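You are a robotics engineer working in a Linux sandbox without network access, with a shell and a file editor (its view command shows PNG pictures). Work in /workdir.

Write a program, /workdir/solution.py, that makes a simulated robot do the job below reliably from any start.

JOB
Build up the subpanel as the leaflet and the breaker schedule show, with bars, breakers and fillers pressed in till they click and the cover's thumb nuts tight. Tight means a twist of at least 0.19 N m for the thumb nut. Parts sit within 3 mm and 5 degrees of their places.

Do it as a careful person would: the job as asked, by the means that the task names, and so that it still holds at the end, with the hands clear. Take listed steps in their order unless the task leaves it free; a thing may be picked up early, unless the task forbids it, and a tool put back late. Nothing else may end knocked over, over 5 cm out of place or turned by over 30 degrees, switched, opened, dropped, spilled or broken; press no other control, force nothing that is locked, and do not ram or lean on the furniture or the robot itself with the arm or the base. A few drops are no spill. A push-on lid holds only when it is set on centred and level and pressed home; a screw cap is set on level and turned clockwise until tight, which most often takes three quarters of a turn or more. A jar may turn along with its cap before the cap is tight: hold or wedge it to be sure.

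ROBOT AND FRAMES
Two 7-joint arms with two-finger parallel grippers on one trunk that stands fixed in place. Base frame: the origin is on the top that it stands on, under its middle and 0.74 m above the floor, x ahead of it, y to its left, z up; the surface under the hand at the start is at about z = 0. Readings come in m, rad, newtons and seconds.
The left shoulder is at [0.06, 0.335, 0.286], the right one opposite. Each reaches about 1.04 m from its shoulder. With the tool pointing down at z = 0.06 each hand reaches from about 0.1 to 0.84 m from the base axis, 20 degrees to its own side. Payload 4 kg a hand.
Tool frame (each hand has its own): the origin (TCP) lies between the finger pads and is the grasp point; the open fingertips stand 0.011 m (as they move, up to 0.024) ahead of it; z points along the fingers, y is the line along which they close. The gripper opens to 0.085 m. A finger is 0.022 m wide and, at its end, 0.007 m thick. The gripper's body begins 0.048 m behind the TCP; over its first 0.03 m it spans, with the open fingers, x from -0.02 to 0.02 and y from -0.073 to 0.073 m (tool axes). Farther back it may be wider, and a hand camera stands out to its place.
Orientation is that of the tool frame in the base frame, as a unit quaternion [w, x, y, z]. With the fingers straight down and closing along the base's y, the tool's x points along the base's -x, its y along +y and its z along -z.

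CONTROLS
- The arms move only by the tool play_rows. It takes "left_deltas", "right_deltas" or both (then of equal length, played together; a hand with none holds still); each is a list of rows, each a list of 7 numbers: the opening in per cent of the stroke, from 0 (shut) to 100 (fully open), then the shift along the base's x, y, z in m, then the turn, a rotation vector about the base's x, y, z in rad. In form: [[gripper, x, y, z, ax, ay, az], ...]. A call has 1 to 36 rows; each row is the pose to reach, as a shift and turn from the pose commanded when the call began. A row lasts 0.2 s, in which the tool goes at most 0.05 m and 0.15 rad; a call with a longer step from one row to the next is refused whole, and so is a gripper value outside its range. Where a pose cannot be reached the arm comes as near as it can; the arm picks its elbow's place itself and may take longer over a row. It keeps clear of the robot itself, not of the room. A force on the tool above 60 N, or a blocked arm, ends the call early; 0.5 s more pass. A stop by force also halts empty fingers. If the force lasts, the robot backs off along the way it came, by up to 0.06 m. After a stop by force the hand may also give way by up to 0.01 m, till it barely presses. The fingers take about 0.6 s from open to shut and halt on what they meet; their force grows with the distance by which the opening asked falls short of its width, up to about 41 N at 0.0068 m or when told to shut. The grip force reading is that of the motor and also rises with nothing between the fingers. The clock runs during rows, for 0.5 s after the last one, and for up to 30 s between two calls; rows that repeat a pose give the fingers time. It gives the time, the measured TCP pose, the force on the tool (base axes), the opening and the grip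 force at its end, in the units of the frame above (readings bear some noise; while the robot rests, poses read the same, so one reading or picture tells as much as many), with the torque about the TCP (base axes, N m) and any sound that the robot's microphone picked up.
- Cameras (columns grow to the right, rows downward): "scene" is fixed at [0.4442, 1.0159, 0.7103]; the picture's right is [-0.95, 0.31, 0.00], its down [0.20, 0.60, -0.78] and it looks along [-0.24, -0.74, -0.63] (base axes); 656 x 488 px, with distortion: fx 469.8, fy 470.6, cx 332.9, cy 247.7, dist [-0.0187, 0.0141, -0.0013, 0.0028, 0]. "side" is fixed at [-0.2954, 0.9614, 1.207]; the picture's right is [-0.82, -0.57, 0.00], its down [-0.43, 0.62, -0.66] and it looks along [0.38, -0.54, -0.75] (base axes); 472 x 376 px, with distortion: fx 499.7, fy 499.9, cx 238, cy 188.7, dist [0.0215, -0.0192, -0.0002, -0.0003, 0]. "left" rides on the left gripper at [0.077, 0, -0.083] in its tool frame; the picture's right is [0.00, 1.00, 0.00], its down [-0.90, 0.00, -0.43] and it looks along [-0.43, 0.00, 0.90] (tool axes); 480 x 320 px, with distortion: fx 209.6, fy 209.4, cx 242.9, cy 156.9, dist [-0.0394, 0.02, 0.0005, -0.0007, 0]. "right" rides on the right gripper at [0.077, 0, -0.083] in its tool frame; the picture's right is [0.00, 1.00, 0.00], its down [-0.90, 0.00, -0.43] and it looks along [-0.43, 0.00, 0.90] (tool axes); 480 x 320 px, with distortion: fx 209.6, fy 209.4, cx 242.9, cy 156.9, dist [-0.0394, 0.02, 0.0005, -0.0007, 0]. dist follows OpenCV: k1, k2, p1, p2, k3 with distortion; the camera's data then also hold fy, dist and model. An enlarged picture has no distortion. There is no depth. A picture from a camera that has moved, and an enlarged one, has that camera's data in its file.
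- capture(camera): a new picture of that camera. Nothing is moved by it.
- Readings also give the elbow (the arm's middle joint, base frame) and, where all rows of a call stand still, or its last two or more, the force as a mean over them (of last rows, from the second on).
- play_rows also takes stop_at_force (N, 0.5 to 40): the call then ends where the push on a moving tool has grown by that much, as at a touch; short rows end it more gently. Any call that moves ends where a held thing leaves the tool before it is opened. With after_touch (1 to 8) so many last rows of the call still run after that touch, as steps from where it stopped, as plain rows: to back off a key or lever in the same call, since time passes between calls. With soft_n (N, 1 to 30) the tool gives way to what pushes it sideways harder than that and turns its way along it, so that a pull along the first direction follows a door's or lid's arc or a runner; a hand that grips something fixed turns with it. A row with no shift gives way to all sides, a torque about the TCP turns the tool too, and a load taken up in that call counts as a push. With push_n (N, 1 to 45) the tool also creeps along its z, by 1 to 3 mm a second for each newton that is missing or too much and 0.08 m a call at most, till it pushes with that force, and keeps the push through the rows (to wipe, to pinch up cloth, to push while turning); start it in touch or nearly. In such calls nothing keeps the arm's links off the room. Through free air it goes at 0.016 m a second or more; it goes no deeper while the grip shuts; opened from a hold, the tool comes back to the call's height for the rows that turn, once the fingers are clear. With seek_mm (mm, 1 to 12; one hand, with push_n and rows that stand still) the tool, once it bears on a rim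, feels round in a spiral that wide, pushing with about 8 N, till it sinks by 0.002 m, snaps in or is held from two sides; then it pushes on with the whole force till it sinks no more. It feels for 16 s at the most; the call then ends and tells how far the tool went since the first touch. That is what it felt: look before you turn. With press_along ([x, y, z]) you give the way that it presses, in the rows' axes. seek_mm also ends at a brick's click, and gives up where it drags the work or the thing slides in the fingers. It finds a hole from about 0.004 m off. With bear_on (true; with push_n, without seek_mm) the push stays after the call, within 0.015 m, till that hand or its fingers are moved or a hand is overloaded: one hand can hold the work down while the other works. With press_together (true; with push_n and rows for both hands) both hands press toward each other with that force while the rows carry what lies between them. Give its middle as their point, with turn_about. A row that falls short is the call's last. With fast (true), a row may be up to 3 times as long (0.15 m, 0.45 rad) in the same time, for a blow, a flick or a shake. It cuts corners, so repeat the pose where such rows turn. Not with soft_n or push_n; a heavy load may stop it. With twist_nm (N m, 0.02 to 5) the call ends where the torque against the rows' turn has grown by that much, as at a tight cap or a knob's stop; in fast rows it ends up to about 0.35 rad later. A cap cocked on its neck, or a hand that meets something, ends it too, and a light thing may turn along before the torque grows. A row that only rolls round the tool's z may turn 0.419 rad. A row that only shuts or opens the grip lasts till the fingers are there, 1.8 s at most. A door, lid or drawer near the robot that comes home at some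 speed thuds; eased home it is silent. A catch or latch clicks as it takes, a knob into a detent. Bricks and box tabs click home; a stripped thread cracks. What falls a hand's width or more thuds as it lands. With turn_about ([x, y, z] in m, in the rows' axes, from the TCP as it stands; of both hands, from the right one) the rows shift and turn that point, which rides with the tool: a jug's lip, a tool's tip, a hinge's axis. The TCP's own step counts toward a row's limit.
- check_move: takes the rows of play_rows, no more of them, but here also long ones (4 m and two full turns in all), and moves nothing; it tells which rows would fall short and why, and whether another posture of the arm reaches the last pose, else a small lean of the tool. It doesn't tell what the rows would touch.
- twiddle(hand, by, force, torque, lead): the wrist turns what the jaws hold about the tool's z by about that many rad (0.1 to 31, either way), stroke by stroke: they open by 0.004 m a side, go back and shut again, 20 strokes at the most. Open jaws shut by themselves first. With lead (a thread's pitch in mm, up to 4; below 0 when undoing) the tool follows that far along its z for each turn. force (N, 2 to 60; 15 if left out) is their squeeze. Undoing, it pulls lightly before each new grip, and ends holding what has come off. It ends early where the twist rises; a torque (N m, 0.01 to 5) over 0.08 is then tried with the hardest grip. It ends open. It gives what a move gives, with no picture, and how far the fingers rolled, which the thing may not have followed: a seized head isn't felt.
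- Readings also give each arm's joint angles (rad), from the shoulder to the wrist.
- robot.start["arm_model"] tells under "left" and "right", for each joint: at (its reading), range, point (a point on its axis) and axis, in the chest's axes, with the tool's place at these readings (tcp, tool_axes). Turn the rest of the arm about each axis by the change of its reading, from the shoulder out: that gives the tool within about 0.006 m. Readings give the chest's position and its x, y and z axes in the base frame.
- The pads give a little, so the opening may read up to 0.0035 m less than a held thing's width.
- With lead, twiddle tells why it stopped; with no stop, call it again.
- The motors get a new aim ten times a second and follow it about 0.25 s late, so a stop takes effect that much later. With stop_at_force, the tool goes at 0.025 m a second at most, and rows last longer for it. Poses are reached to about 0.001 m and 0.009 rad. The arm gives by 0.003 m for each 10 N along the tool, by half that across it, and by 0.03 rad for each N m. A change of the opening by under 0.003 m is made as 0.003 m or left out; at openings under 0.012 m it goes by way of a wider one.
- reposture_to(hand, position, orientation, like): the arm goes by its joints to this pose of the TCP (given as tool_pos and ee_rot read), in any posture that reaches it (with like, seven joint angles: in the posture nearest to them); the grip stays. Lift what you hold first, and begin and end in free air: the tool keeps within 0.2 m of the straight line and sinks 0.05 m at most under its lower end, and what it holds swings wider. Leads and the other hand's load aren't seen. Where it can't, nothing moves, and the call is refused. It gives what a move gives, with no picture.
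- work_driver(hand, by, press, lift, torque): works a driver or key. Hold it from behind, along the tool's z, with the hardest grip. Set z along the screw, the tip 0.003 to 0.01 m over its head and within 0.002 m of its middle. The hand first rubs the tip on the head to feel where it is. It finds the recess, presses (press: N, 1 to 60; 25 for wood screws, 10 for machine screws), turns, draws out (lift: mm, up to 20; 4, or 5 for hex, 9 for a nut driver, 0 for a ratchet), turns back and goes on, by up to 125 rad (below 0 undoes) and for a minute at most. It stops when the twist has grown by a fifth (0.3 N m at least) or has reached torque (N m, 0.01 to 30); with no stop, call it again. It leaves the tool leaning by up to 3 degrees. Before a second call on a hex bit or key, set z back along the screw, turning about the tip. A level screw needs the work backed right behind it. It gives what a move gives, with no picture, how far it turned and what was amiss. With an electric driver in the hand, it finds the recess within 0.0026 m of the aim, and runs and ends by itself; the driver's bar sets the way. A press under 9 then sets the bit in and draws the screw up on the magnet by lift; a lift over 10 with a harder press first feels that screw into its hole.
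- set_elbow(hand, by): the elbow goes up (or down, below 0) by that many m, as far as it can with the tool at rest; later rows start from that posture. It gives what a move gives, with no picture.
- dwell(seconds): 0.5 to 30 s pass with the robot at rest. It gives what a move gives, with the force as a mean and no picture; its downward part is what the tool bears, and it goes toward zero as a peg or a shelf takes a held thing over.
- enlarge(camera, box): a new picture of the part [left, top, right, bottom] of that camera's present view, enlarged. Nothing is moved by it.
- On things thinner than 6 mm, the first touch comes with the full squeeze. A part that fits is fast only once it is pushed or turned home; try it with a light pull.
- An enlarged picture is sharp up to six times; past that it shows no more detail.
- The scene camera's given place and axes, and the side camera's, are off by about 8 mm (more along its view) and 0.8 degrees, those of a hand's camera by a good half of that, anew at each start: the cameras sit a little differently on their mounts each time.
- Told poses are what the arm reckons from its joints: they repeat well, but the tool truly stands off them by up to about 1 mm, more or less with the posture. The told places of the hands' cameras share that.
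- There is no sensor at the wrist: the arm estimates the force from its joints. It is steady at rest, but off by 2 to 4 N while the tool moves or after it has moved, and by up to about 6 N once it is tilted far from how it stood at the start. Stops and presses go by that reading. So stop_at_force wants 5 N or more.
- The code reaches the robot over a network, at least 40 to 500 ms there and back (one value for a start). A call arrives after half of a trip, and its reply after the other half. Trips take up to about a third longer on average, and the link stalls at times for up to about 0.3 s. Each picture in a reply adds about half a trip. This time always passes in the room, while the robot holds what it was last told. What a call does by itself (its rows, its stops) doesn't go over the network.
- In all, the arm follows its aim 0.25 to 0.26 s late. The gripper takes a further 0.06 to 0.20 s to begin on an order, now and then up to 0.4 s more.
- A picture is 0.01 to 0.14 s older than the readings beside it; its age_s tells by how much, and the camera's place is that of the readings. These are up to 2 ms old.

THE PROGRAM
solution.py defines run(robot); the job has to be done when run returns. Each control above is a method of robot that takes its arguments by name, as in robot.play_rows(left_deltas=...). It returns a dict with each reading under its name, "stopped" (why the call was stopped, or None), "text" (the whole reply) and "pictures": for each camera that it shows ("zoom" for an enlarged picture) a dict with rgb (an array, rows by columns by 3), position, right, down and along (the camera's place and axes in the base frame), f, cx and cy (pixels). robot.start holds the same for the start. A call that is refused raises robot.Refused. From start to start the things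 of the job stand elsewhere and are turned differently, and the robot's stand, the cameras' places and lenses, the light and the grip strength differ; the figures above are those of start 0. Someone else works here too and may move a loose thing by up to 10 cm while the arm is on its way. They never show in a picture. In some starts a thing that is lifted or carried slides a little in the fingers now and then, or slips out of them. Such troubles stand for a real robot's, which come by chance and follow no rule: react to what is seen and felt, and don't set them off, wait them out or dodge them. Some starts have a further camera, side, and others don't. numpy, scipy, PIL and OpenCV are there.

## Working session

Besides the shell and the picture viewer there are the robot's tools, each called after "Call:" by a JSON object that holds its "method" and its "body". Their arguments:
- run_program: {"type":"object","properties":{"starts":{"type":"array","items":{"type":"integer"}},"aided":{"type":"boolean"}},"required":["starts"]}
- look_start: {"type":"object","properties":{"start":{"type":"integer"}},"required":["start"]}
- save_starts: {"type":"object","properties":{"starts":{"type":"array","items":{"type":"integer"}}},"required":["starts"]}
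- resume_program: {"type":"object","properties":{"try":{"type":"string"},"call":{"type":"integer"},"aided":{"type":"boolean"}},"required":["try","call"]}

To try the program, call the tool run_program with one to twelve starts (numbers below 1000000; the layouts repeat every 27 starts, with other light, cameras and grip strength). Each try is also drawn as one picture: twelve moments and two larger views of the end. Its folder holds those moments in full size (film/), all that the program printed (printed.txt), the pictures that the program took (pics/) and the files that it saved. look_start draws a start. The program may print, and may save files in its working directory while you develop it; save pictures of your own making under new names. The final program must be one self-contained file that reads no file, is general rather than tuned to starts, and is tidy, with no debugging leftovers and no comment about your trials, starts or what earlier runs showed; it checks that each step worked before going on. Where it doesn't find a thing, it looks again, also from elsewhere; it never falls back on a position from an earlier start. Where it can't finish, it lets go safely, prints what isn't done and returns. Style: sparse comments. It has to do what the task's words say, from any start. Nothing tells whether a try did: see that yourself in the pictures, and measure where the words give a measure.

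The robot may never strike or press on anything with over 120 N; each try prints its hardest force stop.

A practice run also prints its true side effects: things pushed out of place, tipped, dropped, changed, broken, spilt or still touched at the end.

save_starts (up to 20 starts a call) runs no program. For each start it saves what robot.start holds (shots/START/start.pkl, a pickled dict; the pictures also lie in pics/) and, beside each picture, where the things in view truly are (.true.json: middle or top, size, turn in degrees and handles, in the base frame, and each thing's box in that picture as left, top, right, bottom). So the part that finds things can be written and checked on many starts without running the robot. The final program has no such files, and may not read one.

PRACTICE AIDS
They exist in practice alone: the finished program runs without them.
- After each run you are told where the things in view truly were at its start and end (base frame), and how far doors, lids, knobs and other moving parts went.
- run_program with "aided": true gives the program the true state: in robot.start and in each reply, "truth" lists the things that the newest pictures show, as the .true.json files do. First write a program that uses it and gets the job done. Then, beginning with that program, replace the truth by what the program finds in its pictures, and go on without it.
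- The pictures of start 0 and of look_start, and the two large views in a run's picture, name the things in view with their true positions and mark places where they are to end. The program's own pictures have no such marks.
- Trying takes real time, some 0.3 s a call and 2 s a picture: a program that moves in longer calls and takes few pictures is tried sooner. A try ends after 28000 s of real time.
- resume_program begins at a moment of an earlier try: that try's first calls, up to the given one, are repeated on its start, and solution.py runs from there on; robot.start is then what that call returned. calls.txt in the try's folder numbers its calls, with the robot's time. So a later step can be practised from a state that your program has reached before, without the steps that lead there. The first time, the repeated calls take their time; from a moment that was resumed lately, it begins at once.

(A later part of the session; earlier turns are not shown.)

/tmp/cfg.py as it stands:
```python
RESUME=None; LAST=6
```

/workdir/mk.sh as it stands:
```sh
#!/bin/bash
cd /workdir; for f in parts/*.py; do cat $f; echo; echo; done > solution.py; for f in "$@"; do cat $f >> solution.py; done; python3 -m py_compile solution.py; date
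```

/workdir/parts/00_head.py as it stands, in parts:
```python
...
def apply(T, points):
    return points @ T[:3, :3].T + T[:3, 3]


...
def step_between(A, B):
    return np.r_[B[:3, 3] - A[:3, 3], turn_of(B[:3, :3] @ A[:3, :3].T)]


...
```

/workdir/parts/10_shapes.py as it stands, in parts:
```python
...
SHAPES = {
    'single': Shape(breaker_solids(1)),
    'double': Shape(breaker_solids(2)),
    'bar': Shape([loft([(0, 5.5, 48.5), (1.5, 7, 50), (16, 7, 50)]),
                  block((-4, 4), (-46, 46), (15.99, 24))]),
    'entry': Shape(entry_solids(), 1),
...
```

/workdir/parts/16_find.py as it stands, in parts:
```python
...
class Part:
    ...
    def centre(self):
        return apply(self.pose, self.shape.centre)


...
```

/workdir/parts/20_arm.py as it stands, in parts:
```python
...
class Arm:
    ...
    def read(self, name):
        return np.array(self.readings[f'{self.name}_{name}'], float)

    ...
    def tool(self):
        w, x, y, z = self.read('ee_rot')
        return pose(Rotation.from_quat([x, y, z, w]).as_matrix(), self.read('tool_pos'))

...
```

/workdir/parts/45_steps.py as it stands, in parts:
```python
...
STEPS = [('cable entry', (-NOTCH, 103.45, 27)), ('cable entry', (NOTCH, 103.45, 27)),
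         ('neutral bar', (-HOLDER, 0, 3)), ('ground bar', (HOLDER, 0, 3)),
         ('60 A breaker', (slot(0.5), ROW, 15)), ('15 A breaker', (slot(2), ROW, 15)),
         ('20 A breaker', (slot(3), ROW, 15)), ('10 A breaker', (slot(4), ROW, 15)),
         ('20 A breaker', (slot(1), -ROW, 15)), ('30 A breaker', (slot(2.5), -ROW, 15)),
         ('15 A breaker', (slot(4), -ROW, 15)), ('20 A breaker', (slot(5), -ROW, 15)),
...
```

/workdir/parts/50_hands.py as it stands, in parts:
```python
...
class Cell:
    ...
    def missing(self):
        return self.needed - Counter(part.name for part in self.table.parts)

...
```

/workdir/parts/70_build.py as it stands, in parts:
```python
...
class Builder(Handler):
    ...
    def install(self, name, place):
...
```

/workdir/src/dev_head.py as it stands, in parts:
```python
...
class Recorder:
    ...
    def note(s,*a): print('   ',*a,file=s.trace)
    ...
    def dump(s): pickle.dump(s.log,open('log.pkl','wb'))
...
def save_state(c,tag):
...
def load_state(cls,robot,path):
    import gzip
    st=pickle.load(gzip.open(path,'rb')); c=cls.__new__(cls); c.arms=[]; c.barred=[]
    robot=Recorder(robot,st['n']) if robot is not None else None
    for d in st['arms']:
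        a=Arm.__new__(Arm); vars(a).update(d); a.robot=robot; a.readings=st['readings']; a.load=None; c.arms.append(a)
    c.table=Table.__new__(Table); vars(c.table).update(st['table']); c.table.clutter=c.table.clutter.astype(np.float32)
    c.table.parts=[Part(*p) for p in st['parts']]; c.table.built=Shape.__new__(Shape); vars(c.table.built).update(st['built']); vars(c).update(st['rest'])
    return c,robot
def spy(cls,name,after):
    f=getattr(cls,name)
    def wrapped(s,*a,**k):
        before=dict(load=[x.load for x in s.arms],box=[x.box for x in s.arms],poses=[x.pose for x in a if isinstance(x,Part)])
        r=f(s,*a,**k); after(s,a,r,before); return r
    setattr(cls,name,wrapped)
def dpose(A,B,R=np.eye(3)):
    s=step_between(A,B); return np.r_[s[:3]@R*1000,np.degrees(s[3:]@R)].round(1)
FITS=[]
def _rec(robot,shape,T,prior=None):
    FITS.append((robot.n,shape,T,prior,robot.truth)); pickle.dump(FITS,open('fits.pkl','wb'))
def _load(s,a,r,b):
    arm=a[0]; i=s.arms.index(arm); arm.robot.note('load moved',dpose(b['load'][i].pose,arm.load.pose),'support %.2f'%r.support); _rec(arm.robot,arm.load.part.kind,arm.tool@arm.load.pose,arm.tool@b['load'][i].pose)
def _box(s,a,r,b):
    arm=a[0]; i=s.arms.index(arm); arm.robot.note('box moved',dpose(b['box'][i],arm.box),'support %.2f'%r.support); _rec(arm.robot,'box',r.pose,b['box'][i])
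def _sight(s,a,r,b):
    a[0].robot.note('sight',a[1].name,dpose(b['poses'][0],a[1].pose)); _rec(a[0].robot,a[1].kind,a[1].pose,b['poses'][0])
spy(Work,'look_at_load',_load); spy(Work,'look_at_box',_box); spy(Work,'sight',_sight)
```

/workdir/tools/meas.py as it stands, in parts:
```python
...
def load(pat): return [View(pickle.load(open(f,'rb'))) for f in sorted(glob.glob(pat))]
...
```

```bash
cd /workdir && python3 - <<'E'
s=open('src/dev_head.py').read()
i=s.index('def spy(cls')
s=s[:i]+'''def spy(cls,name,after):
    f=getattr(cls,name)
    def wrapped(s,*a,**k):
        before=dict(load=[x.load for x in s.arms],box=[x.box for x in s.arms],poses=[x.pose for x in a if isinstance(x,Part)])
        try: r=f(s,*a,**k)
        except Trouble as e: r=e
        after(s,a,r,before)
        if isinstance(r,Trouble): raise r
        return r
    setattr(cls,name,wrapped)
def dpose(A,B,R=np.eye(3)):
    s=step_between(A,B); return np.r_[s[:3]@R*1000,np.degrees(s[3:]@R)].round(1)
FITS=[]
NAMES={'cable entry':'entry','subpanel cover':'cover','double breaker':'double','single breaker':'single','neutral bar':'bar','ground bar':'bar','filler plate':'filler','thumb nut':'nut'}
def _rec(robot,kind,T,prior=None):
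    FITS.append((robot.n,kind,T,prior,robot.truth)); pickle.dump(FITS,open('fits.pkl','wb'))
def _true(robot,kind,T):
    tr=robot.truth; tr=tr['things'] if isinstance(tr,dict) else tr or []
    c=apply(T,SHAPES[kind].centre); t=min((t for t in tr if NAMES.get(t['name'])==kind),key=lambda t:np.linalg.norm(c-t['centre']),default=None)
    return f"true-est {((t['centre']-c)*1000).round(1)} z{t['centre'][2]} tilt {t['tilt']} yaw {t['yaw']}" if t else ''
def _load(s,a,r,b):
    arm=a[0]; i=s.arms.index(arm)
    if isinstance(r,Trouble): arm.robot.note('load lost',r); _rec(arm.robot,b['load'][i].part.kind,arm.tool@b['load'][i].pose); return
    T=arm.tool@arm.load.pose
    arm.robot.note('load moved',dpose(b['load'][i].pose,arm.load.pose),'support %.2f'%r.support,_true(arm.robot,arm.load.part.kind,T)); _rec(arm.robot,arm.load.part.kind,T,arm.tool@b['load'][i].pose)
def _box(s,a,r,b):
    arm=a[0]; i=s.arms.index(arm)
    if isinstance(r,Trouble): arm.robot.note('box lost',r); _rec(arm.robot,'box',arm.box); return
    arm.robot.note('box moved',dpose(b['box'][i],arm.box),'support %.2f'%r.support); _rec(arm.robot,'box',r.pose,b['box'][i])
def _sight(s,a,r,b):
    a[0].robot.note('sight',a[1].name,dpose(b['poses'][0],a[1].pose),r if isinstance(r,Trouble) else 'score %.2f'%r.score,_true(a[0].robot,a[1].kind,a[1].pose)); _rec(a[0].robot,a[1].kind,a[1].pose,b['poses'][0])
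def _inspect(s,a,r,b):
    arm,part,goal=a[:3]; T=arm.box@goal
    if isinstance(r,Trouble): arm.robot.note('inspect',r); return
    arm.robot.note('inspect',part.name,dpose(T,r.pose),'support %.2f'%r.support,'| seat',_true(arm.robot,part.kind,T)); _rec(arm.robot,part.kind,r.pose,T)
def _lower(s,a,r,b):
    a[0].robot.note('lower',r,'gap %.1f'%((a[0].tool-s.target)[2,3]*1000) if hasattr(s,'target') else '')
def _choose(s,a,r,b):
    s.arms[0].robot.note('choose',r if isinstance(r,Trouble) else (r[0].name,r[0].centre.round(3),r[2],r[3].arm.name))
def _stock(s,a,r,b):
    s.arms[0].robot.note('stock missing',dict(s.missing()),[(p.name[:2],(p.centre*1000).round(),round(p.score,2)) for p in s.table.parts])
for _n,_f in dict(look_at_load=_load,look_at_box=_box,sight=_sight,inspect=_inspect,lower=_lower,choose=_choose,take_stock=_stock).items(): spy(Builder,_n,_f)
_print=print
def print(*a,**k):
    _print(*a,**k)
    if not k and ROBOT: ROBOT[0].note('PRINT',*a)
ROBOT=[]
'''
open('src/dev_head.py','w').write(s)
open('src/full.py','w').write('''_run=run
def run(robot):
    global Builder, STEPS
    t=_time.time(); B=Builder; first=0
    if RESUME:
        c,robot=load_state(B,robot,RESUME[0]); first=RESUME[1]; c.get_bearings=lambda: None
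    else:
        robot=Recorder(robot); c=B(robot)
    ROBOT.append(robot); ALL=STEPS; STEPS=STEPS[first:LAST]; Builder=lambda robot: c; install=c.install
    def step(name,place):
        k=ALL.index((name,place)); save_state(c,k); robot.note('STEP',k,name); return install(name,place)
    c.install=step
    try: _run(robot)
    finally:
        robot.dump(); robot.note('real',round(_time.time()-t),round(robot.t_robot))
''')
E
sed -i "s/c.table.parts=\[Part(\*p) for p in st\['parts'\]\]/c.table.parts=[Part(*p) for p in st['parts']]/" src/dev_head.py
cat > dev.sh <<'E'
#!/bin/bash
echo "RESUME=${1:-None}; LAST=${2:-17}" > /tmp/cfg.py; /workdir/mk.sh src/dev_head.py /tmp/cfg.py src/full.py
E
chmod +x dev.sh; ./dev.sh
```

```text
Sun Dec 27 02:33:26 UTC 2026
```

Call:
{"method": "run_program", "body": {"starts": [2,6,11,12], "aided": true}}

```text
start 2: the program ran to its end; ended at 1546 s after 674 calls; force stops 0; side effects: none; picture: runs/019_start2/film.png
truly, at the start (base frame, m): cable entry middle [0.283, 0.05, 0.017], turned -165.0 degrees; cable entry middle [0.079, -0.161, 0.017], turned -77.0 degrees; subpanel cover middle [0.386, -0.112, 0.016], turned -180.0 degrees; double breaker middle [0.365, -0.858, 0.025], turned 150.0 degrees; single breaker middle [0.415, -0.632, 0.012], turned 68.0 degrees; single breaker middle [0.488, -0.309, 0.012], turned 41.0 degrees; single breaker middle [0.533, -0.809, 0.012], turned 139.0 degrees; single breaker middle [0.231, -0.753, 0.012], turned -96.0 degrees; double breaker middle [0.543, -0.668, 0.025], turned -109.0 degrees; single breaker middle [0.484, -0.495, 0.012], turned -1.0 degrees; single breaker middle [0.077, -0.536, 0.012], turned 66.0 degrees; neutral bar middle [0.178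, 0.038, 0.007], turned 125.0 degrees; ground bar middle [0.155, -0.324, 0.007], turned 6.0 degrees; filler plate middle [0.306, -0.617, 0.012], turned -118.0 degrees; thumb nut middle [0.514, -0.588, 0.008], turned 132.0 degrees; filler plate middle [0.118, -0.83, 0.012], turned -145.0 degrees
truly, at the end (base frame, m): cable entry middle [0.424, -0.43, 0.044], turned 90.0 degrees; cable entry middle [0.424, -0.33, 0.044], turned 90.0 degrees; subpanel cover middle [0.32, -0.379, 0.077], turned -90.0 degrees; double breaker middle [0.359, -0.329, 0.051], turned -90.0 degrees; single breaker middle [0.359, -0.367, 0.051], turned -90.0 degrees; single breaker middle [0.359, -0.393, 0.051], turned -90.0 degrees; single breaker middle [0.359, -0.418, 0.051], turned -90.0 degrees; single breaker middle [0.281, -0.443, 0.051], turned -90.0 degrees; double breaker middle [0.281, -0.38, 0.051], turned -90.0 degrees; single breaker middle [0.281, -0.418, 0.051], turned -90.0 degrees; single breaker middle [0.281, -0.342, 0.051], turned -90.0 degrees; neutral bar middle [0.32, -0.282, 0.015], turned -90.0 degrees; ground bar middle [0.32, -0.478, 0.015], turned -90.0 degrees; filler plate middle [0.358, -0.443, 0.07], turned 90.0 degrees; thumb nut middle [0.32, -0.259, 0.071], turned -9.0 degrees; filler plate middle [0.281, -0.316, 0.07], turned -90.0 degrees
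Trouble with the neutral bar: the fingers missed the neutral bar
The subpanel is built up.

start 6: the program ran to its end; ended at 1209 s after 640 calls; force stops 0; side effects: none; picture: runs/019_start6/film.png
truly, at the start (base frame, m): cable entry middle [0.111, -0.122, 0.017], turned 167.0 degrees; cable entry middle [0.185, -0.337, 0.017], turned 55.0 degrees; subpanel cover middle [0.377, -0.218, 0.016], turned 179.0 degrees; double breaker middle [0.499, -0.482, 0.025], turned -152.0 degrees; single breaker middle [0.51, -0.938, 0.012], turned 0.0 degrees; single breaker middle [0.313, -0.77, 0.012], turned -124.0 degrees; single breaker middle [0.106, -0.691, 0.012], turned 162.0 degrees; single breaker middle [0.198, -0.594, 0.036], turned -5.0 degrees; double breaker middle [0.363, -0.969, 0.025], turned 165.0 degrees; single breaker middle [0.266, -0.969, 0.012], turned 176.0 degrees; single breaker middle [0.592, -0.796, 0.012], turned 178.0 degrees; neutral bar middle [0.088, -0.213, 0.007], turned 134.0 degrees; ground bar middle [0.276, -0.708, 0.007], turned 110.0 degrees; filler plate middle [0.139, -0.909, 0.012], turned 63.0 degrees; thumb nut middle [0.134, -0.586, 0.008], turned -137.0 degrees; filler plate middle [0.233, -0.854, 0.012], turned -97.0 degrees
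truly, at the end (base frame, m): cable entry middle [0.424, -0.53, 0.044], turned -89.0 degrees; cable entry middle [0.424, -0.43, 0.044], turned -90.0 degrees; subpanel cover middle [0.377, -0.218, 0.016], turned 179.0 degrees; double breaker middle [0.359, -0.429, 0.051], turned -89.0 degrees; single breaker middle [0.281, -0.518, 0.051], turned -89.0 degrees; single breaker middle [0.359, -0.493, 0.051], turned -90.0 degrees; single breaker middle [0.359, -0.518, 0.051], turned -90.0 degrees; single breaker middle [0.198, -0.594, 0.036], turned -5.0 degrees; double breaker middle [0.281, -0.48, 0.051], turned -89.0 degrees; single breaker middle [0.359, -0.467, 0.051], turned -90.0 degrees; single breaker middle [0.281, -0.442, 0.051], turned -90.0 degrees; neutral bar middle [0.32, -0.382, 0.015], turned 90.0 degrees; ground bar middle [0.32, -0.578, 0.015], turned -90.0 degrees; filler plate middle [0.139, -0.909, 0.012], turned 63.0 degrees; thumb nut middle [0.134, -0.586, 0.008], turned -137.0 degrees; filler plate middle [0.233, -0.854, 0.012], turned -97.0 degrees
Trouble with the cable entry: the cable entry slipped out of the fingers
Trouble with the 20 A breaker: the 20 A breaker slipped out of the fingers
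Trouble with the 30 A breaker: the 30 A breaker slipped out of the fingers
Trouble with the 30 A breaker: the fingers missed the 30 A breaker
Trouble with the 30 A breaker: the 30 A breaker is not seen where it was
Trouble with the 30 A breaker: the fingers missed the 30 A breaker
Trouble with the 15 A breaker: the fingers missed the 15 A breaker
Trouble with the 15 A breaker: the fingers missed the 15 A breaker
Trouble with the 20 A breaker: there is no way to take the 20 A breaker
Trouble with the 20 A breaker: there is no way to take the 20 A breaker
Trouble with the 20 A breaker: there is no way to take the 20 A breaker
Trouble with the 20 A breaker: there is no way to take the 20 A breaker
Trouble with the 20 A breaker: there is no way to take the 20 A breaker
Trouble with the 20 A breaker: there is no way to take the 20 A breaker
Not done: 20 A breaker, cover, filler, filler, thumb nut, thumb nut

start 11: the program ran to its end; ended at 309 s after 127 calls; force stops 0; side effects: none; picture: runs/019_start11/film.png
truly, at the start (base frame, m): cable entry middle [0.046, -0.109, 0.017], turned -65.0 degrees; cable entry middle [0.3, -0.085, 0.017], turned -126.0 degrees; subpanel cover middle [0.353, -0.26, 0.016], turned -180.0 degrees; double breaker middle [0.444, -0.577, 0.025], turned 137.0 degrees; single breaker middle [0.257, -0.721, 0.012], turned -87.0 degrees; single breaker middle [0.094, -0.805, 0.012], turned 21.0 degrees; single breaker middle [0.058, -0.638, 0.012], turned -117.0 degrees; single breaker middle [0.241, -0.829, 0.012], turned -91.0 degrees; double breaker middle [0.433, -0.704, 0.025], turned -32.0 degrees; single breaker middle [0.314, -0.993, 0.012], turned -51.0 degrees; single breaker middle [0.451, -0.445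, 0.012], turned -143.0 degrees; neutral bar middle [0.083, -0.443, 0.007], turned 65.0 degrees; ground bar middle [0.13, -0.993, 0.007], turned 45.0 degrees; filler plate middle [0.478, -0.861, 0.012], turned 13.0 degrees; thumb nut middle [0.358, -0.859, 0.008], turned -92.0 degrees; filler plate middle [0.34, -0.774, 0.012], turned -180.0 degrees
truly, at the end (base frame, m): cable entry middle [0.046, -0.109, 0.017], turned -65.0 degrees; cable entry middle [0.374, -0.48, 0.044], turned 90.0 degrees; subpanel cover middle [0.353, -0.26, 0.016], turned -180.0 degrees; double breaker middle [0.444, -0.577, 0.025], turned 137.0 degrees; single breaker middle [0.257, -0.721, 0.012], turned -87.0 degrees; single breaker middle [0.094, -0.805, 0.012], turned 21.0 degrees; single breaker middle [0.058, -0.638, 0.012], turned -117.0 degrees; single breaker middle [0.241, -0.829, 0.012], turned -91.0 degrees; double breaker middle [0.433, -0.704, 0.025], turned -32.0 degrees; single breaker middle [0.314, -0.993, 0.012], turned -51.0 degrees; single breaker middle [0.451, -0.445, 0.012], turned -143.0 degrees; neutral bar middle [0.083, -0.443, 0.007], turned 65.0 degrees; ground bar middle [0.13, -0.993, 0.007], turned 45.0 degrees; filler plate middle [0.478, -0.861, 0.012], turned 13.0 degrees; thumb nut middle [0.358, -0.859, 0.008], turned -92.0 degrees; filler plate middle [0.34, -0.774, 0.012], turned -180.0 degrees
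Trouble with the cable entry: there is no way to take the cable entry
Trouble with the cable entry: there is no way to take the cable entry
Trouble with the cable entry: there is no way to take the cable entry
Trouble with the cable entry: there is no way to take the cable entry
Trouble with the cable entry: there is no way to take the cable entry
Trouble with the cable entry: there is no way to take the cable entry
Not done: cable entry, neutral bar, ground bar, 60 A breaker, 15 A breaker, 20 A breaker, 10 A breaker, 20 A breaker, 30 A breaker, 15 A breaker, 20 A breaker, cover, filler, filler, thumb nut, thumb nut

start 12: the program ran to its end; ended at 381 s after 169 calls; force stops 0; side effects: none; picture: runs/019_start12/film.png
truly, at the start (base frame, m): cable entry middle [0.228, -0.054, 0.017], turned 34.0 degrees; cable entry middle [0.165, -0.149, 0.017], turned 115.0 degrees; subpanel cover middle [0.42, -0.048, 0.016], turned 87.0 degrees; double breaker middle [0.157, -0.638, 0.025], turned -67.0 degrees; single breaker middle [0.484, -0.492, 0.012], turned 79.0 degrees; single breaker middle [0.502, -0.257, 0.012], turned -35.0 degrees; single breaker middle [0.329, -0.751, 0.012], turned -34.0 degrees; single breaker middle [0.076, -0.831, 0.012], turned -28.0 degrees; double breaker middle [0.487, -0.612, 0.025], turned -43.0 degrees; single breaker middle [0.469, -0.855, 0.012], turned 165.0 degrees; single breaker middle [0.479, -0.367, 0.012], turned 124.0 degrees; neutral bar middle [0.143, -0.261, 0.007], turned 165.0 degrees; ground bar middle [0.301, -0.595, 0.007], turned 21.0 degrees; filler plate middle [0.129, -0.464, 0.012], turned -145.0 degrees; thumb nut middle [0.349, -0.859, 0.008], turned -155.0 degrees; filler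 plate middle [0.233, -0.812, 0.012], turned 159.0 degrees
truly, at the end (base frame, m): cable entry middle [0.424, -0.33, 0.044], turned -90.0 degrees; cable entry middle [0.3, 0.03, 0.008], turned 139.0 degrees; subpanel cover middle [0.42, -0.048, 0.016], turned 87.0 degrees; double breaker middle [0.157, -0.638, 0.025], turned -67.0 degrees; single breaker middle [0.484, -0.492, 0.012], turned 79.0 degrees; single breaker middle [0.502, -0.257, 0.012], turned -35.0 degrees; single breaker middle [0.329, -0.751, 0.012], turned -34.0 degrees; single breaker middle [0.076, -0.831, 0.012], turned -28.0 degrees; double breaker middle [0.487, -0.612, 0.025], turned -43.0 degrees; single breaker middle [0.469, -0.855, 0.012], turned 165.0 degrees; single breaker middle [0.479, -0.367, 0.012], turned 124.0 degrees; neutral bar middle [0.196, -0.119, 0.007], turned 180.0 degrees; ground bar middle [0.301, -0.595, 0.007], turned 21.0 degrees; filler plate middle [0.385, -0.577, 0.012], turned -150.0 degrees; thumb nut middle [0.349, -0.859, 0.008], turned -155.0 degrees; filler plate middle [0.233, -0.812, 0.012], turned 159.0 degrees
Trouble with the cable entry: the cable entry slipped out of the fingers
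Trouble with the cable entry: the cable entry is not seen where it was
Trouble with the cable entry: a pose is out of the left arm's reach
Trouble with the cable entry: the cable entry is not seen where it was
Trouble with the cable entry: there is no way to take the cable entry
Trouble with the cable entry: there is no way to take the cable entry
Trouble with the cable entry: there is no way to take the cable entry
Not done: cable entry, neutral bar, ground bar, 60 A breaker, 15 A breaker, 20 A breaker, 10 A breaker, 20 A breaker, 30 A breaker, 15 A breaker, 20 A breaker, cover, filler, filler, thumb nut, thumb nut
```

```bash
cd /workdir; grep -E "^    " runs/019_start2/trace.txt | grep -v STATE | cut -c1-150 | awk '/inspect|lower|PRINT|real|STEP 1[0-9]x/' ; grep -E "twid|snap|click" runs/019_start2/trace.txt | cut -c1-220; grep -h "sight" runs/019_*/trace.txt | grep -o "score [0-9.]*" | sort | awk '{print $2}' | tr '\n' ' '; echo; grep -h "load moved" runs/019_*/trace.txt | grep -o "support [0-9.]*" | sort | awk '{print $2}' | tr '\n' ' '; echo;  grep -h "box moved" runs/019_*/trace.txt | grep -o "support [0-9.]*" | sort | awk '{print $2}' | tr '\n' ' '
```

```text
    lower True gap 0.7
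    inspect cable entry [ 0.3  0.7  0.2  0.1  0.  -0.1] support 0.91 | seat true-est [ 0.7 -0.5  0.9] z0.044 tilt 0 yaw 90.0
    lower True gap 0.7
    inspect cable entry [ 0.6  0.1  0.3 -0.1  0.1 -0. ] support 0.77 | seat true-est [ 0.6 -1.   0.9] z0.044 tilt 0 yaw 90.0
    PRINT Trouble with the neutral bar: the fingers missed the neutral bar
    lower True gap 0.7
    inspect neutral bar [ 0.2  0.2 -0.1 -0.1  0.1 -0. ] support 0.93 | seat true-est [ 1.1  1.6 -0.7] z0.015 tilt 0 yaw -90.0
    lower True gap 1.0
    inspect ground bar [-0.5 -0.1  0.1  0.  -0.  -0.1] support 0.91 | seat true-est [-0.3 -0.9  0.5] z0.015 tilt 0 yaw -90.0
    lower True gap 1.3
    inspect 60 A breaker [ 0.2 -0.5  0.1 -0.2 -0.  -0.3] support 0.81 | seat true-est [ 0.2 -0.9  1. ] z0.051 tilt 0 yaw -90.0
    lower True gap 1.6
    inspect 15 A breaker [-0.1 -0.2  0.1 -0.1  0.   0.1] support 0.89 | seat true-est [ 0.1 -0.8  0.8] z0.051 tilt 0 yaw -90.0
    lower True gap 1.1
    inspect 20 A breaker [ 0.4  0.   0.2 -0.1 -0.  -0.4] support 0.86 | seat true-est [ 0.3 -1.4  0.9] z0.051 tilt 0 yaw -90.0
    lower True gap 1.1
    inspect 10 A breaker [ 0.4 -0.1  0.4 -0.   0.  -0.1] support 0.88 | seat true-est [ 0.3 -1.1  0.8] z0.051 tilt 0 yaw -90.0
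    lower True gap 1.3
    inspect 20 A breaker [ 0.  -0.4  0.  -0.2  0.   0. ] support 0.92 | seat true-est [-0.1 -1.3  0.8] z0.051 tilt 0 yaw -90.0
    lower True gap 0.8
    inspect 30 A breaker [ 0.  -0.1  0.6  0.   0.1 -0.2] support 0.86 | seat true-est [ 0.1 -1.1  0.9] z0.051 tilt 0 yaw -90.0
    lower True gap 1.1
    inspect 15 A breaker [-0.1 -0.   0.2  0.   0.1  0.1] support 0.88 | seat true-est [ 0.1 -1.1  0.6] z0.051 tilt 0 yaw -90.0
    lower True gap 1.0
    inspect 20 A breaker [ 0.4 -0.2 -0.2 -0.3 -0.  -0.2] support 0.88 | seat true-est [ 0.  -0.7  0.4] z0.051 tilt 0 yaw -90.0
    lower True gap -0.0
    inspect cover [ 0.5  0.  -0.4 -0.1 -0.  -0.2] support 0.83 | seat true-est [ 0.8 -1.   0.7] z0.077 tilt 0 yaw -90.0
    lower True gap 2.2
    inspect filler [ 0.4 -0.2  0.5 -0.3 -0.3 -0. ] support 0.79 | seat true-est [-0.  -0.6  1.5] z0.07 tilt 0 yaw 90.0
    lower True gap 2.1
    inspect filler [-0.9  0.7  1.1  0.5 -0.   0. ] support 0.75 | seat true-est [-0.3 -0.6  1.7] z0.07 tilt 0 yaw -90.0
    lower True gap 4.3
    inspect thumb nut [-0.6 -0.6 -0.2  0.   0.1 -0. ] support 0.79 | seat true-est [-0.1 -1.3 -0.8] z0.071 tilt 0 yaw -9.0
    lower True gap 4.5
    inspect thumb nut [-0.1 -0.8 -0.  -0.2  0.1 -0. ] support 0.81 | seat true-est [  0.  240.5  -0.3] z0.071 tilt 0 yaw -9.0
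    PRINT The subpanel is built up.
    real 791 711
176 363s play l press<press_home<seat p[ 296.6 -283.2   44.6] F[-7. 18. 34.] w8.0 {'heard': 'snap'}
223 450s play r press<press_home<seat p[ 343.9 -478.    43.3] F[-10.   2.  34.] w8.0 {'heard': 'snap'}
277 541s play r press<press_home<seat p[ 358.8 -329.6   82.9] F[-6.  2. 34.] w40.0 {'heard': 'snap'}
325 616s play r press<press_home<seat p[ 358.8 -366.7   83.1] F[-8.  1. 35.] w40.0 {'heard': 'snap'}
373 690s play r press<press_home<seat p[ 359.  -392.1   83. ] F[-5.  2. 35.] w40.0 {'heard': 'snap'}
421 766s play r press<press_home<seat p[ 359.  -417.3   82.8] F[-6.  3. 33.] w40.0 {'heard': 'snap'}
454 818s play r press<press_home<seat p[ 280.8 -345.2   84.6] F[-4.  2. 35.] w40.0 {'heard': 'snap'}
502 893s play r press<press_home<seat p[ 280.9 -384.2   84.7] F[-4.  2. 34.] w40.0 {'heard': 'snap'}
535 950s play r press<press_home<seat p[ 281.1 -422.3   84.5] F[-2.  4. 34.] w40.0 {'heard': 'snap'}
570 1007s play r press<press_home<seat p[ 281.1 -442.    83.2] F[-6.  0. 34.] w40.0 {'heard': 'snap'}
609 1068s play r press<press_home<seat p[ 359.4 -443.    90.3] F[-5.  3. 35.] w30.0 {'heard': 'snap'}
627 1099s play r press<press_home<seat p[ 280.9 -311.6   92.1] F[-3.  3. 32.] w30.0 {'heard': 'snap'}
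645 1195s twid r screw_on<seat<bring p[ 320.3 -259.1   98. ] F[1. 3. 0.] w36.0 {'fingers rolled': 16.581, 'strokes': 6}
646 1256s twid r screw_on<seat<bring p[ 320.3 -259.2   97.3] F[2. 3. 1.] w36.0 {'fingers rolled': 12.741, 'strokes': 5}
647 1318s twid r screw_on<seat<bring p[ 320.4 -259.1   96.1] F[-0.  3. -1.] w36.0 {'stopped': 'the twist at the wrist rose to the torque asked for', 'fingers rolled': 8.988, 'strokes': 6}
666 1420s twid r screw_on<seat<bring p[ 320.4 -501.    98.5] F[-1.  2. -0.] w37.9 {'fingers rolled': 17.279, 'strokes': 6}
667 1492s twid r screw_on<seat<bring p[ 320.3 -500.8   96.9] F[ 0.  2. -0.] w36.0 {'fingers rolled': 15.708, 'strokes': 6}
668 1538s twid r screw_on<seat<bring p[ 320.7 -500.7   96.9] F[-0.  3.  0.] w36.0 {'stopped': 'the twist at the wrist rose to the torque asked for', 'fingers rolled': 4.782, 'strokes': 5}
1.27 1.45 1.46 1.49 1.51 1.55 1.55 1.55 1.56 1.57 1.58 1.58 1.58 1.58 1.59 1.60 1.60 1.62 1.63 1.64 1.64 1.64 1.65 1.66 1.66 1.66 1.67 1.67 1.68 1.70 1.70 1.71 1.71 1.71 1.72 1.72 1.73 1.73 1.74 1.74 1.75 1.75 1.75 1.75 1.76 1.76 1.77 1.78 1.78 1.78 1.79 1.80 1.80 1.82 1.82 1.82 1.83 1.83 1.83 1.84 1.84 1.85 1.86 1.88 1.88 1.89 1.90 1.90 1.92 1.94 
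0.20 0.39 0.51 0.58 0.58 0.62 0.62 0.65 0.65 0.65 0.66 0.66 0.69 0.70 0.70 0.71 0.71 0.72 0.72 0.73 0.73 0.73 0.74 0.75 0.76 0.77 0.77 0.77 0.77 0.78 0.79 0.79 0.79 0.80 0.81 0.81 0.82 0.82 0.83 0.83 0.83 0.83 0.84 0.84 0.84 0.84 0.85 0.86 0.86 0.86 0.86 0.86 0.87 0.87 0.87 0.88 0.89 0.89 0.89 0.89 0.90 0.90 0.92 0.94 0.96 
0.53 0.59 0.60 0.60 0.69 0.70 0.72 0.73 0.73 0.73 0.74 0.75 0.75 0.75 0.76 0.77 0.77 0.78 0.78 0.78 0.79 0.79 0.79 0.80 0.81 0.82 0.82 0.82 0.82 0.83 
```

```bash
cd /workdir && grep -B7 -A1 "PRINT.*\(slipped\|missed\)" runs/019_start6/trace.txt runs/019_start12/trace.txt -h | cut -c1-230
```

```text
121 0s enla l close_up<sight<pick 
    sight cable entry [-0.8  0.   0.  -0.   0.  -1.4] score 1.76 true-est [-0.2  0.9 -0.1] z0.017 tilt 0 yaw 167.0
122 260s play l pick<bring<install p[ 111.9 -122.9  107.6] F[0. 2. 2.] w22.0 
123 264s play l feel<pick<bring p[ 111.6 -122.8   37. ] F[-1.  3.  2.] w22.0 
124 265s play l set_grip<close<pick p[ 111.6 -122.7   37.1] F[-1.  2.  3.] w13.2 
125 266s play l rise<pick<bring p[ 111.5 -122.9  137.5] F[-0.  1. -0.] w13.2 
126 269s play l travel<reach<set_down p[ 139.2 -122.8  137.3] F[-0.  2.  1.] w0.0 {'stopped': 'stopped in row 10 (left hand): the held thing left the tool; the commanded pose is now the measured one', 'stopped in row 10 (left hand
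    PRINT Trouble with the cable entry: the cable entry slipped out of the fingers
127 270s play l travel<look<look_around p[ 139.2 -122.5  240.9] F[-1. -0. -1.] w84.8 
--
405 0s chec r can_follow<reach<pick 
406 0s enla r close_up<sight<pick 
    sight 20 A breaker [ 0.5 -1.3 -0.2  0.  -0.   0.3] score 1.83 true-est [ 1.4  0.1 -0.1] z0.012 tilt 90 yaw 178.0
407 772s play r pick<bring<install p[ 580.6 -796.6   90.2] F[0. 2. 1.] w85.2 
408 776s play r feel<pick<bring p[ 579.8 -795.2   19.2] F[ 1. -1.  2.] w85.2 
409 778s play r set_grip<close<pick p[ 580.4 -795.5   20.5] F[ 1. -0.  4.] w76.0 
410 780s play r rise<pick<bring p[ 580.5 -795.7  109.6] F[-0.  0. -0.] w0.0 {'stopped': 'stopped in row 5 (right hand): the held thing left the tool; the commanded pose is now the measured one', 'stopped in row 5 (right hand)': 't
    PRINT Trouble with the 20 A breaker: the 20 A breaker slipped out of the fingers
411 783s play r travel<look<look_around p[ 476.3 -754.6  326.8] F[ 2.  1. -0.] w84.8 
--
464 0s chec r can_follow<reach<pick 
465 0s enla r close_up<sight<pick 
    sight 30 A breaker [-0.8 -1.   0.1 -0.  -0.1  1.8] score 1.77 true-est [ 0.6 -0.5 -0.1] z0.025 tilt 90 yaw 165.0
466 869s play r pick<bring<install p[ 353.1 -965.5  102.7] F[-1. -0. -0.] w85.2 
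467 872s play r feel<pick<bring p[ 351.6 -965.3   33. ] F[0. 0. 1.] w85.2 
468 874s play r set_grip<close<pick p[ 351.7 -965.4   33.3] F[-0.  0.  2.] w76.0 
469 876s play r rise<pick<bring p[ 352.2 -965.6  132.5] F[ 0.  1. -1.] w19.2 {'stopped': 'stopped in row 5 (right hand): the held thing left the tool; the commanded pose is now the measured one', 'stopped in row 5 (right hand)': '
    PRINT Trouble with the 30 A breaker: the 30 A breaker slipped out of the fingers
470 878s play r travel<look<look_around p[ 329.2 -924.7  327.7] F[ 0.  2. -1.] w84.8 
--
474 890s play r travel<reach<pick p[ 364.1 -933.4  140.1] F[-0.  1.  2.] w54.0 
475 0s chec r can_follow<reach<pick 
476 0s enla r close_up<sight<pick 
    sight 30 A breaker [ 0.  -0.1  0.  -0.  -0.   0.2] score 1.71 true-est [ 1.1 -0.4 -0.1] z0.025 tilt 90 yaw -177.0
477 891s play r pick<bring<install p[ 363.  -934.6  109.7] F[ 1. -1. -0.] w54.0 
478 894s play r feel<pick<bring p[ 364.1 -934.4   63. ] F[ 0.  1. -0.] w54.0 {'stopped': "stopped in row 12 (right hand): the force on the tool changed by as much as was asked; the commanded pose now lies on the row's line, as far
479 896s play r rise<pick<bring p[ 363.5 -933.6  163.7] F[-1.  1. -2.] w54.0 
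    PRINT Trouble with the 30 A breaker: the fingers missed the 30 A breaker
480 898s play r travel<look<look_around p[ 333.6 -890.7  315.9] F[ 1.  2. -1.] w84.8 
--
491 920s play r travel<reach<pick p[ 364.3 -930.9  138.3] F[ 0.  1. -1.] w54.0 
492 0s chec r can_follow<reach<pick 
493 0s enla r close_up<sight<pick 
    sight 30 A breaker [0.3 0.1 0.1 0.  0.  0.3] score 1.27 true-est [ 0.5 -1.  -0.1] z0.025 tilt 90 yaw -177.0
494 922s play r pick<bring<install p[ 364.1 -930.5  107.4] F[-0.  2. -0.] w54.0 
495 925s play r feel<pick<bring p[ 364.9 -931.3   58.2] F[ 0.  0. -0.] w54.0 {'stopped': "stopped in row 13 (right hand): the force on the tool changed by as much as was asked; the commanded pose now lies on the row's line, as far
496 926s play r rise<pick<bring p[ 364.3 -930.7  158.2] F[-0.  1. -1.] w54.0 
    PRINT Trouble with the 30 A breaker: the fingers missed the 30 A breaker
497 932s play r travel<look<look_around p[ 334.5 -889.9  318.5] F[ 1.  1. -2.] w84.8 
--
552 1032s play r travel<reach<pick p[ 522.2 -900.3  127.1] F[ 0.  2. -2.] w54.4 
553 0s chec r can_follow<reach<pick 
554 0s enla r close_up<sight<pick 
    sight 15 A breaker [-0.4 -0.3  0.1  0.   0.   0.1] score 1.63 true-est [ 0.8 -0.9 -0.3] z0.012 tilt 90 yaw 0.0
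555 1033s play r pick<bring<install p[ 522.  -900.9   96.9] F[0. 0. 0.] w54.4 
556 1037s play r feel<pick<bring p[ 521.9 -900.6   39.7] F[ 0. -1.  2.] w54.4 {'stopped': "stopped in row 14 (right hand): the force on the tool changed by as much as was asked; the commanded pose now lies on the row's line, as fa
557 1038s play r rise<pick<bring p[ 521.4 -900.8  138.2] F[ 1.  1. -1.] w54.4 
    PRINT Trouble with the 15 A breaker: the fingers missed the 15 A breaker
558 1041s play r travel<look<look_around p[ 454.4 -856.8  317.7] F[-0.  1. -1.] w85.2 
--
562 1049s play r travel<reach<pick p[ 522.4 -901.6  127.8] F[-0.  2. -0.] w54.4 
563 0s chec r can_follow<reach<pick 
564 0s enla r close_up<sight<pick 
    sight 15 A breaker [ 0.5 -0.2  0.1  0.   0.   0. ] score 1.75 true-est [-0.1 -0.6 -0.4] z0.012 tilt 90 yaw 0.0
565 1051s play r pick<bring<install p[ 522.5 -899.8   97.4] F[0. 0. 0.] w54.4 
566 1055s play r feel<pick<bring p[ 523.2 -902.    38.9] F[-1.  2. -0.] w54.4 {'stopped': "stopped in row 15 (right hand): the force on the tool changed by as much as was asked; the commanded pose now lies on the row's line, as fa
567 1056s play r rise<pick<bring p[ 522.4 -901.   138.8] F[ 1.  1. -2.] w54.4 
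    PRINT Trouble with the 15 A breaker: the fingers missed the 15 A breaker
568 1062s play r travel<look<look_around p[ 454.6 -856.8  316.7] F[ 1.  1. -1.] w85.2 
--
    sight cable entry [ 0.1  0.5 -0.1 -0.  -0.  -1.2] score 1.79 true-est [-1.4 -0.8  0.2] z0.017 tilt 0 yaw 115.0
78 182s play r pick<bring<install p[ 164.2 -143.4  110. ] F[ 0. -0.  0.] w22.9 
79 186s play r feel<pick<bring p[ 164.4 -143.7   39.7] F[ 0.  0. -1.] w22.9 
80 187s play r set_grip<close<pick p[ 164.3 -143.9   39.7] F[ 0.  0. -0.] w13.3 
81 188s play r rise<pick<bring p[ 164.7 -144.1  140.2] F[1. 1. 0.] w13.3 
82 194s play r travel<reach<lower p[ 416.4 -266.7  137.8] F[ 1. -1.  1.] w0.0 {'stopped': 'stopped in row 22 (right hand): the held thing left the tool; the commanded pose is now the measured one', 'stopped in row 22 (right hand)'
    lower the cable entry slipped out of the fingers 
    PRINT Trouble with the cable entry: the cable entry slipped out of the fingers
83 195s play r travel<look<look_around p[ 415.8 -265.6  330.6] F[-1. -0. -0.] w85.3 
```

```bash
cd /workdir && sed -n '/^82 /,$p' runs/019_start12/trace.txt | grep -E "^    |stopped" | cut -c1-200 | sed 's/stock missing \({[^}]*}\).*/stock \1/'; echo; sed -n '/STEP 0/,$p' runs/019_start11/trace.txt | grep -E "^    |stopped" | cut -c1-200 | sed 's/stock missing \({[^}]*}\).*/stock \1/' | head -14; grep -B8 "PRINT.*missed" runs/019_start2/trace.txt | cut -c1-160
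```

```text
82 194s play r travel<reach<lower p[ 416.4 -266.7  137.8] F[ 1. -1.  1.] w0.0 {'stopped': 'stopped in row 22 (right hand): the held thing left the tool; the commanded pose is now the measured one', 's
    lower the cable entry slipped out of the fingers 
    PRINT Trouble with the cable entry: the cable entry slipped out of the fingers
    stock {}
    choose ('cable entry', array([ 0.23, -0.05,  0.02]), 'seat', 'right')
    sight cable entry [ 1.1  0.2 -0.1 -0.   0.  -1.4] score 1.83 true-est [-2.   0.3  0.2] z0.017 tilt 0 yaw 34.0
    load moved [-0.7 -0.4  4.7  0.   0.5 -0. ] support 0.86 true-est [-0.9  0.2  0. ] z0.109 tilt 1 yaw -90.0
    box moved [ 0.5  0.1 -0.   0.  -0.   0.1] support 0.82
    lower True gap 2.5
    inspect cable entry [ 0.8 -0.2  0.6  0.2 -0.  -0.1] support 0.86 | seat true-est [-1.  -0.1  2.4] z0.044 tilt 0 yaw -90.0
    STATE 1 at call 107
    STEP 1 cable entry
    choose ('filler', array([ 0.13, -0.47,  0.01]), 'set down', 'right')
    sight filler [-0.4  1.9 -0.2 -0.   0.   0.4] score 1.51 true-est [-0.5  0.8  1.2] z0.012 tilt 0 yaw -145.0
    load moved [ 0.5 -0.6  3.7 -0.   1.1 -0. ] support 0.72 true-est [-2.  -1.3  2.1] z0.11 tilt 5 yaw -150.0
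    choose ('cable entry', array([ 0.14, -0.45,  0.02]), 'set down', 'right')
    sight cable entry [0. 0. 0. 0. 0. 0.] the cable entry is not seen where it was true-est [282.7 121.4  27.2] z0.044 tilt 0 yaw -90.0
    PRINT Trouble with the cable entry: the cable entry is not seen where it was
    stock {}
    choose ('neutral bar', array([ 0.14, -0.26,  0.01]), 'set down', 'left')
    PRINT Trouble with the cable entry: a pose is out of the left arm's reach
    choose ('neutral bar', array([ 0.14, -0.26,  0.01]), 'set down', 'left')
    sight neutral bar [-1.2 -1.8  0.3 -0.  -0.  -0.6] score 1.75 true-est [-0.2  0.6 -0.3] z0.007 tilt 90 yaw 165.0
    load moved [-0.3 -0.7 -0.2  0.   0.1  0. ] support 0.58 true-est [-0.4 -0.2 -0.8] z0.107 tilt 89 yaw -3.0
    choose ('cable entry', array([ 0.15, -0.3 ,  0.02]), 'set down', 'left')
    sight cable entry [0. 0. 0. 0. 0. 0.] the cable entry is not seen where it was true-est [275.1 -26.4  27.1] z0.044 tilt 0 yaw -90.0
    PRINT Trouble with the cable entry: the cable entry is not seen where it was
    stock {}
    choose there is no way to take the cable entry
    PRINT Trouble with the cable entry: there is no way to take the cable entry
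    stock {}
    choose there is no way to take the cable entry
    PRINT Trouble with the cable entry: there is no way to take the cable entry
    stock {}
    choose there is no way to take the cable entry
    PRINT Trouble with the cable entry: there is no way to take the cable entry
    PRINT Not done: cable entry, neutral bar, ground bar, 60 A breaker, 15 A breaker, 20 A breaker, 10 A breaker, 20 A breaker, 30 A breaker, 15 A breaker, 20 A breaker, cover, filler, filler, thumb n
    real 210 143

    STEP 0 cable entry
    choose ('cable entry', array([ 0.3 , -0.09,  0.02]), 'seat', 'right')
    sight cable entry [ 0.4  0.  -0.1 -0.   0.  -0.4] score 1.90 true-est [-1.1 -0.5  0.5] z0.017 tilt 0 yaw -126.0
    load moved [ 0.  -0.6  0.3  0.  -0.  -0. ] support 0.77 true-est [-0.7  0.5  0.9] z0.116 tilt 0 yaw 90.0
    box moved [ 0.1 -0.2 -0.2  0.   0.   0. ] support 0.78
    lower True gap 0.2
    inspect cable entry [ 0.5  0.5  0.2  0.2  0.1 -0.1] support 0.76 | seat true-est [-0.2  0.1  0.9] z0.044 tilt 0 yaw 90.0
    STATE 1 at call 105
    STEP 1 cable entry
    choose there is no way to take the cable entry
    PRINT Trouble with the cable entry: there is no way to take the cable entry
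    stock {}
    choose there is no way to take the cable entry
    PRINT Trouble with the cable entry: there is no way to take the cable entry
132 0s chec l can_follow<reach<pick 
133 0s enla l close_up<sight<pick 
    sight neutral bar [-0.6  1.   0.1  0.  -0.   0.1] score 1.73 true-est [ 0.6  1.3 -0.1] z0.007 tilt 90 yaw 125.0
134 273s play l pick<bring<install p[159.1  20.4  97.9] F[-0.  1. -1.] w32.8 
135 276s play l feel<pick<bring p[158.2  21.8  26.5] F[-0.  2.  0.] w32.8 
136 278s play l set_grip<close<pick p[158.2  21.8  26.6] F[-0.  2.  0.] w0.0 
137 279s play l set_grip<close<pick p[158.2  21.8  26.6] F[-0.  2.  0.] w32.8 
138 280s play l rise<pick<bring p[158.4  21.1 126.6] F[-2. -0. -0.] w32.8 
    PRINT Trouble with the neutral bar: the fingers missed the neutral bar
```

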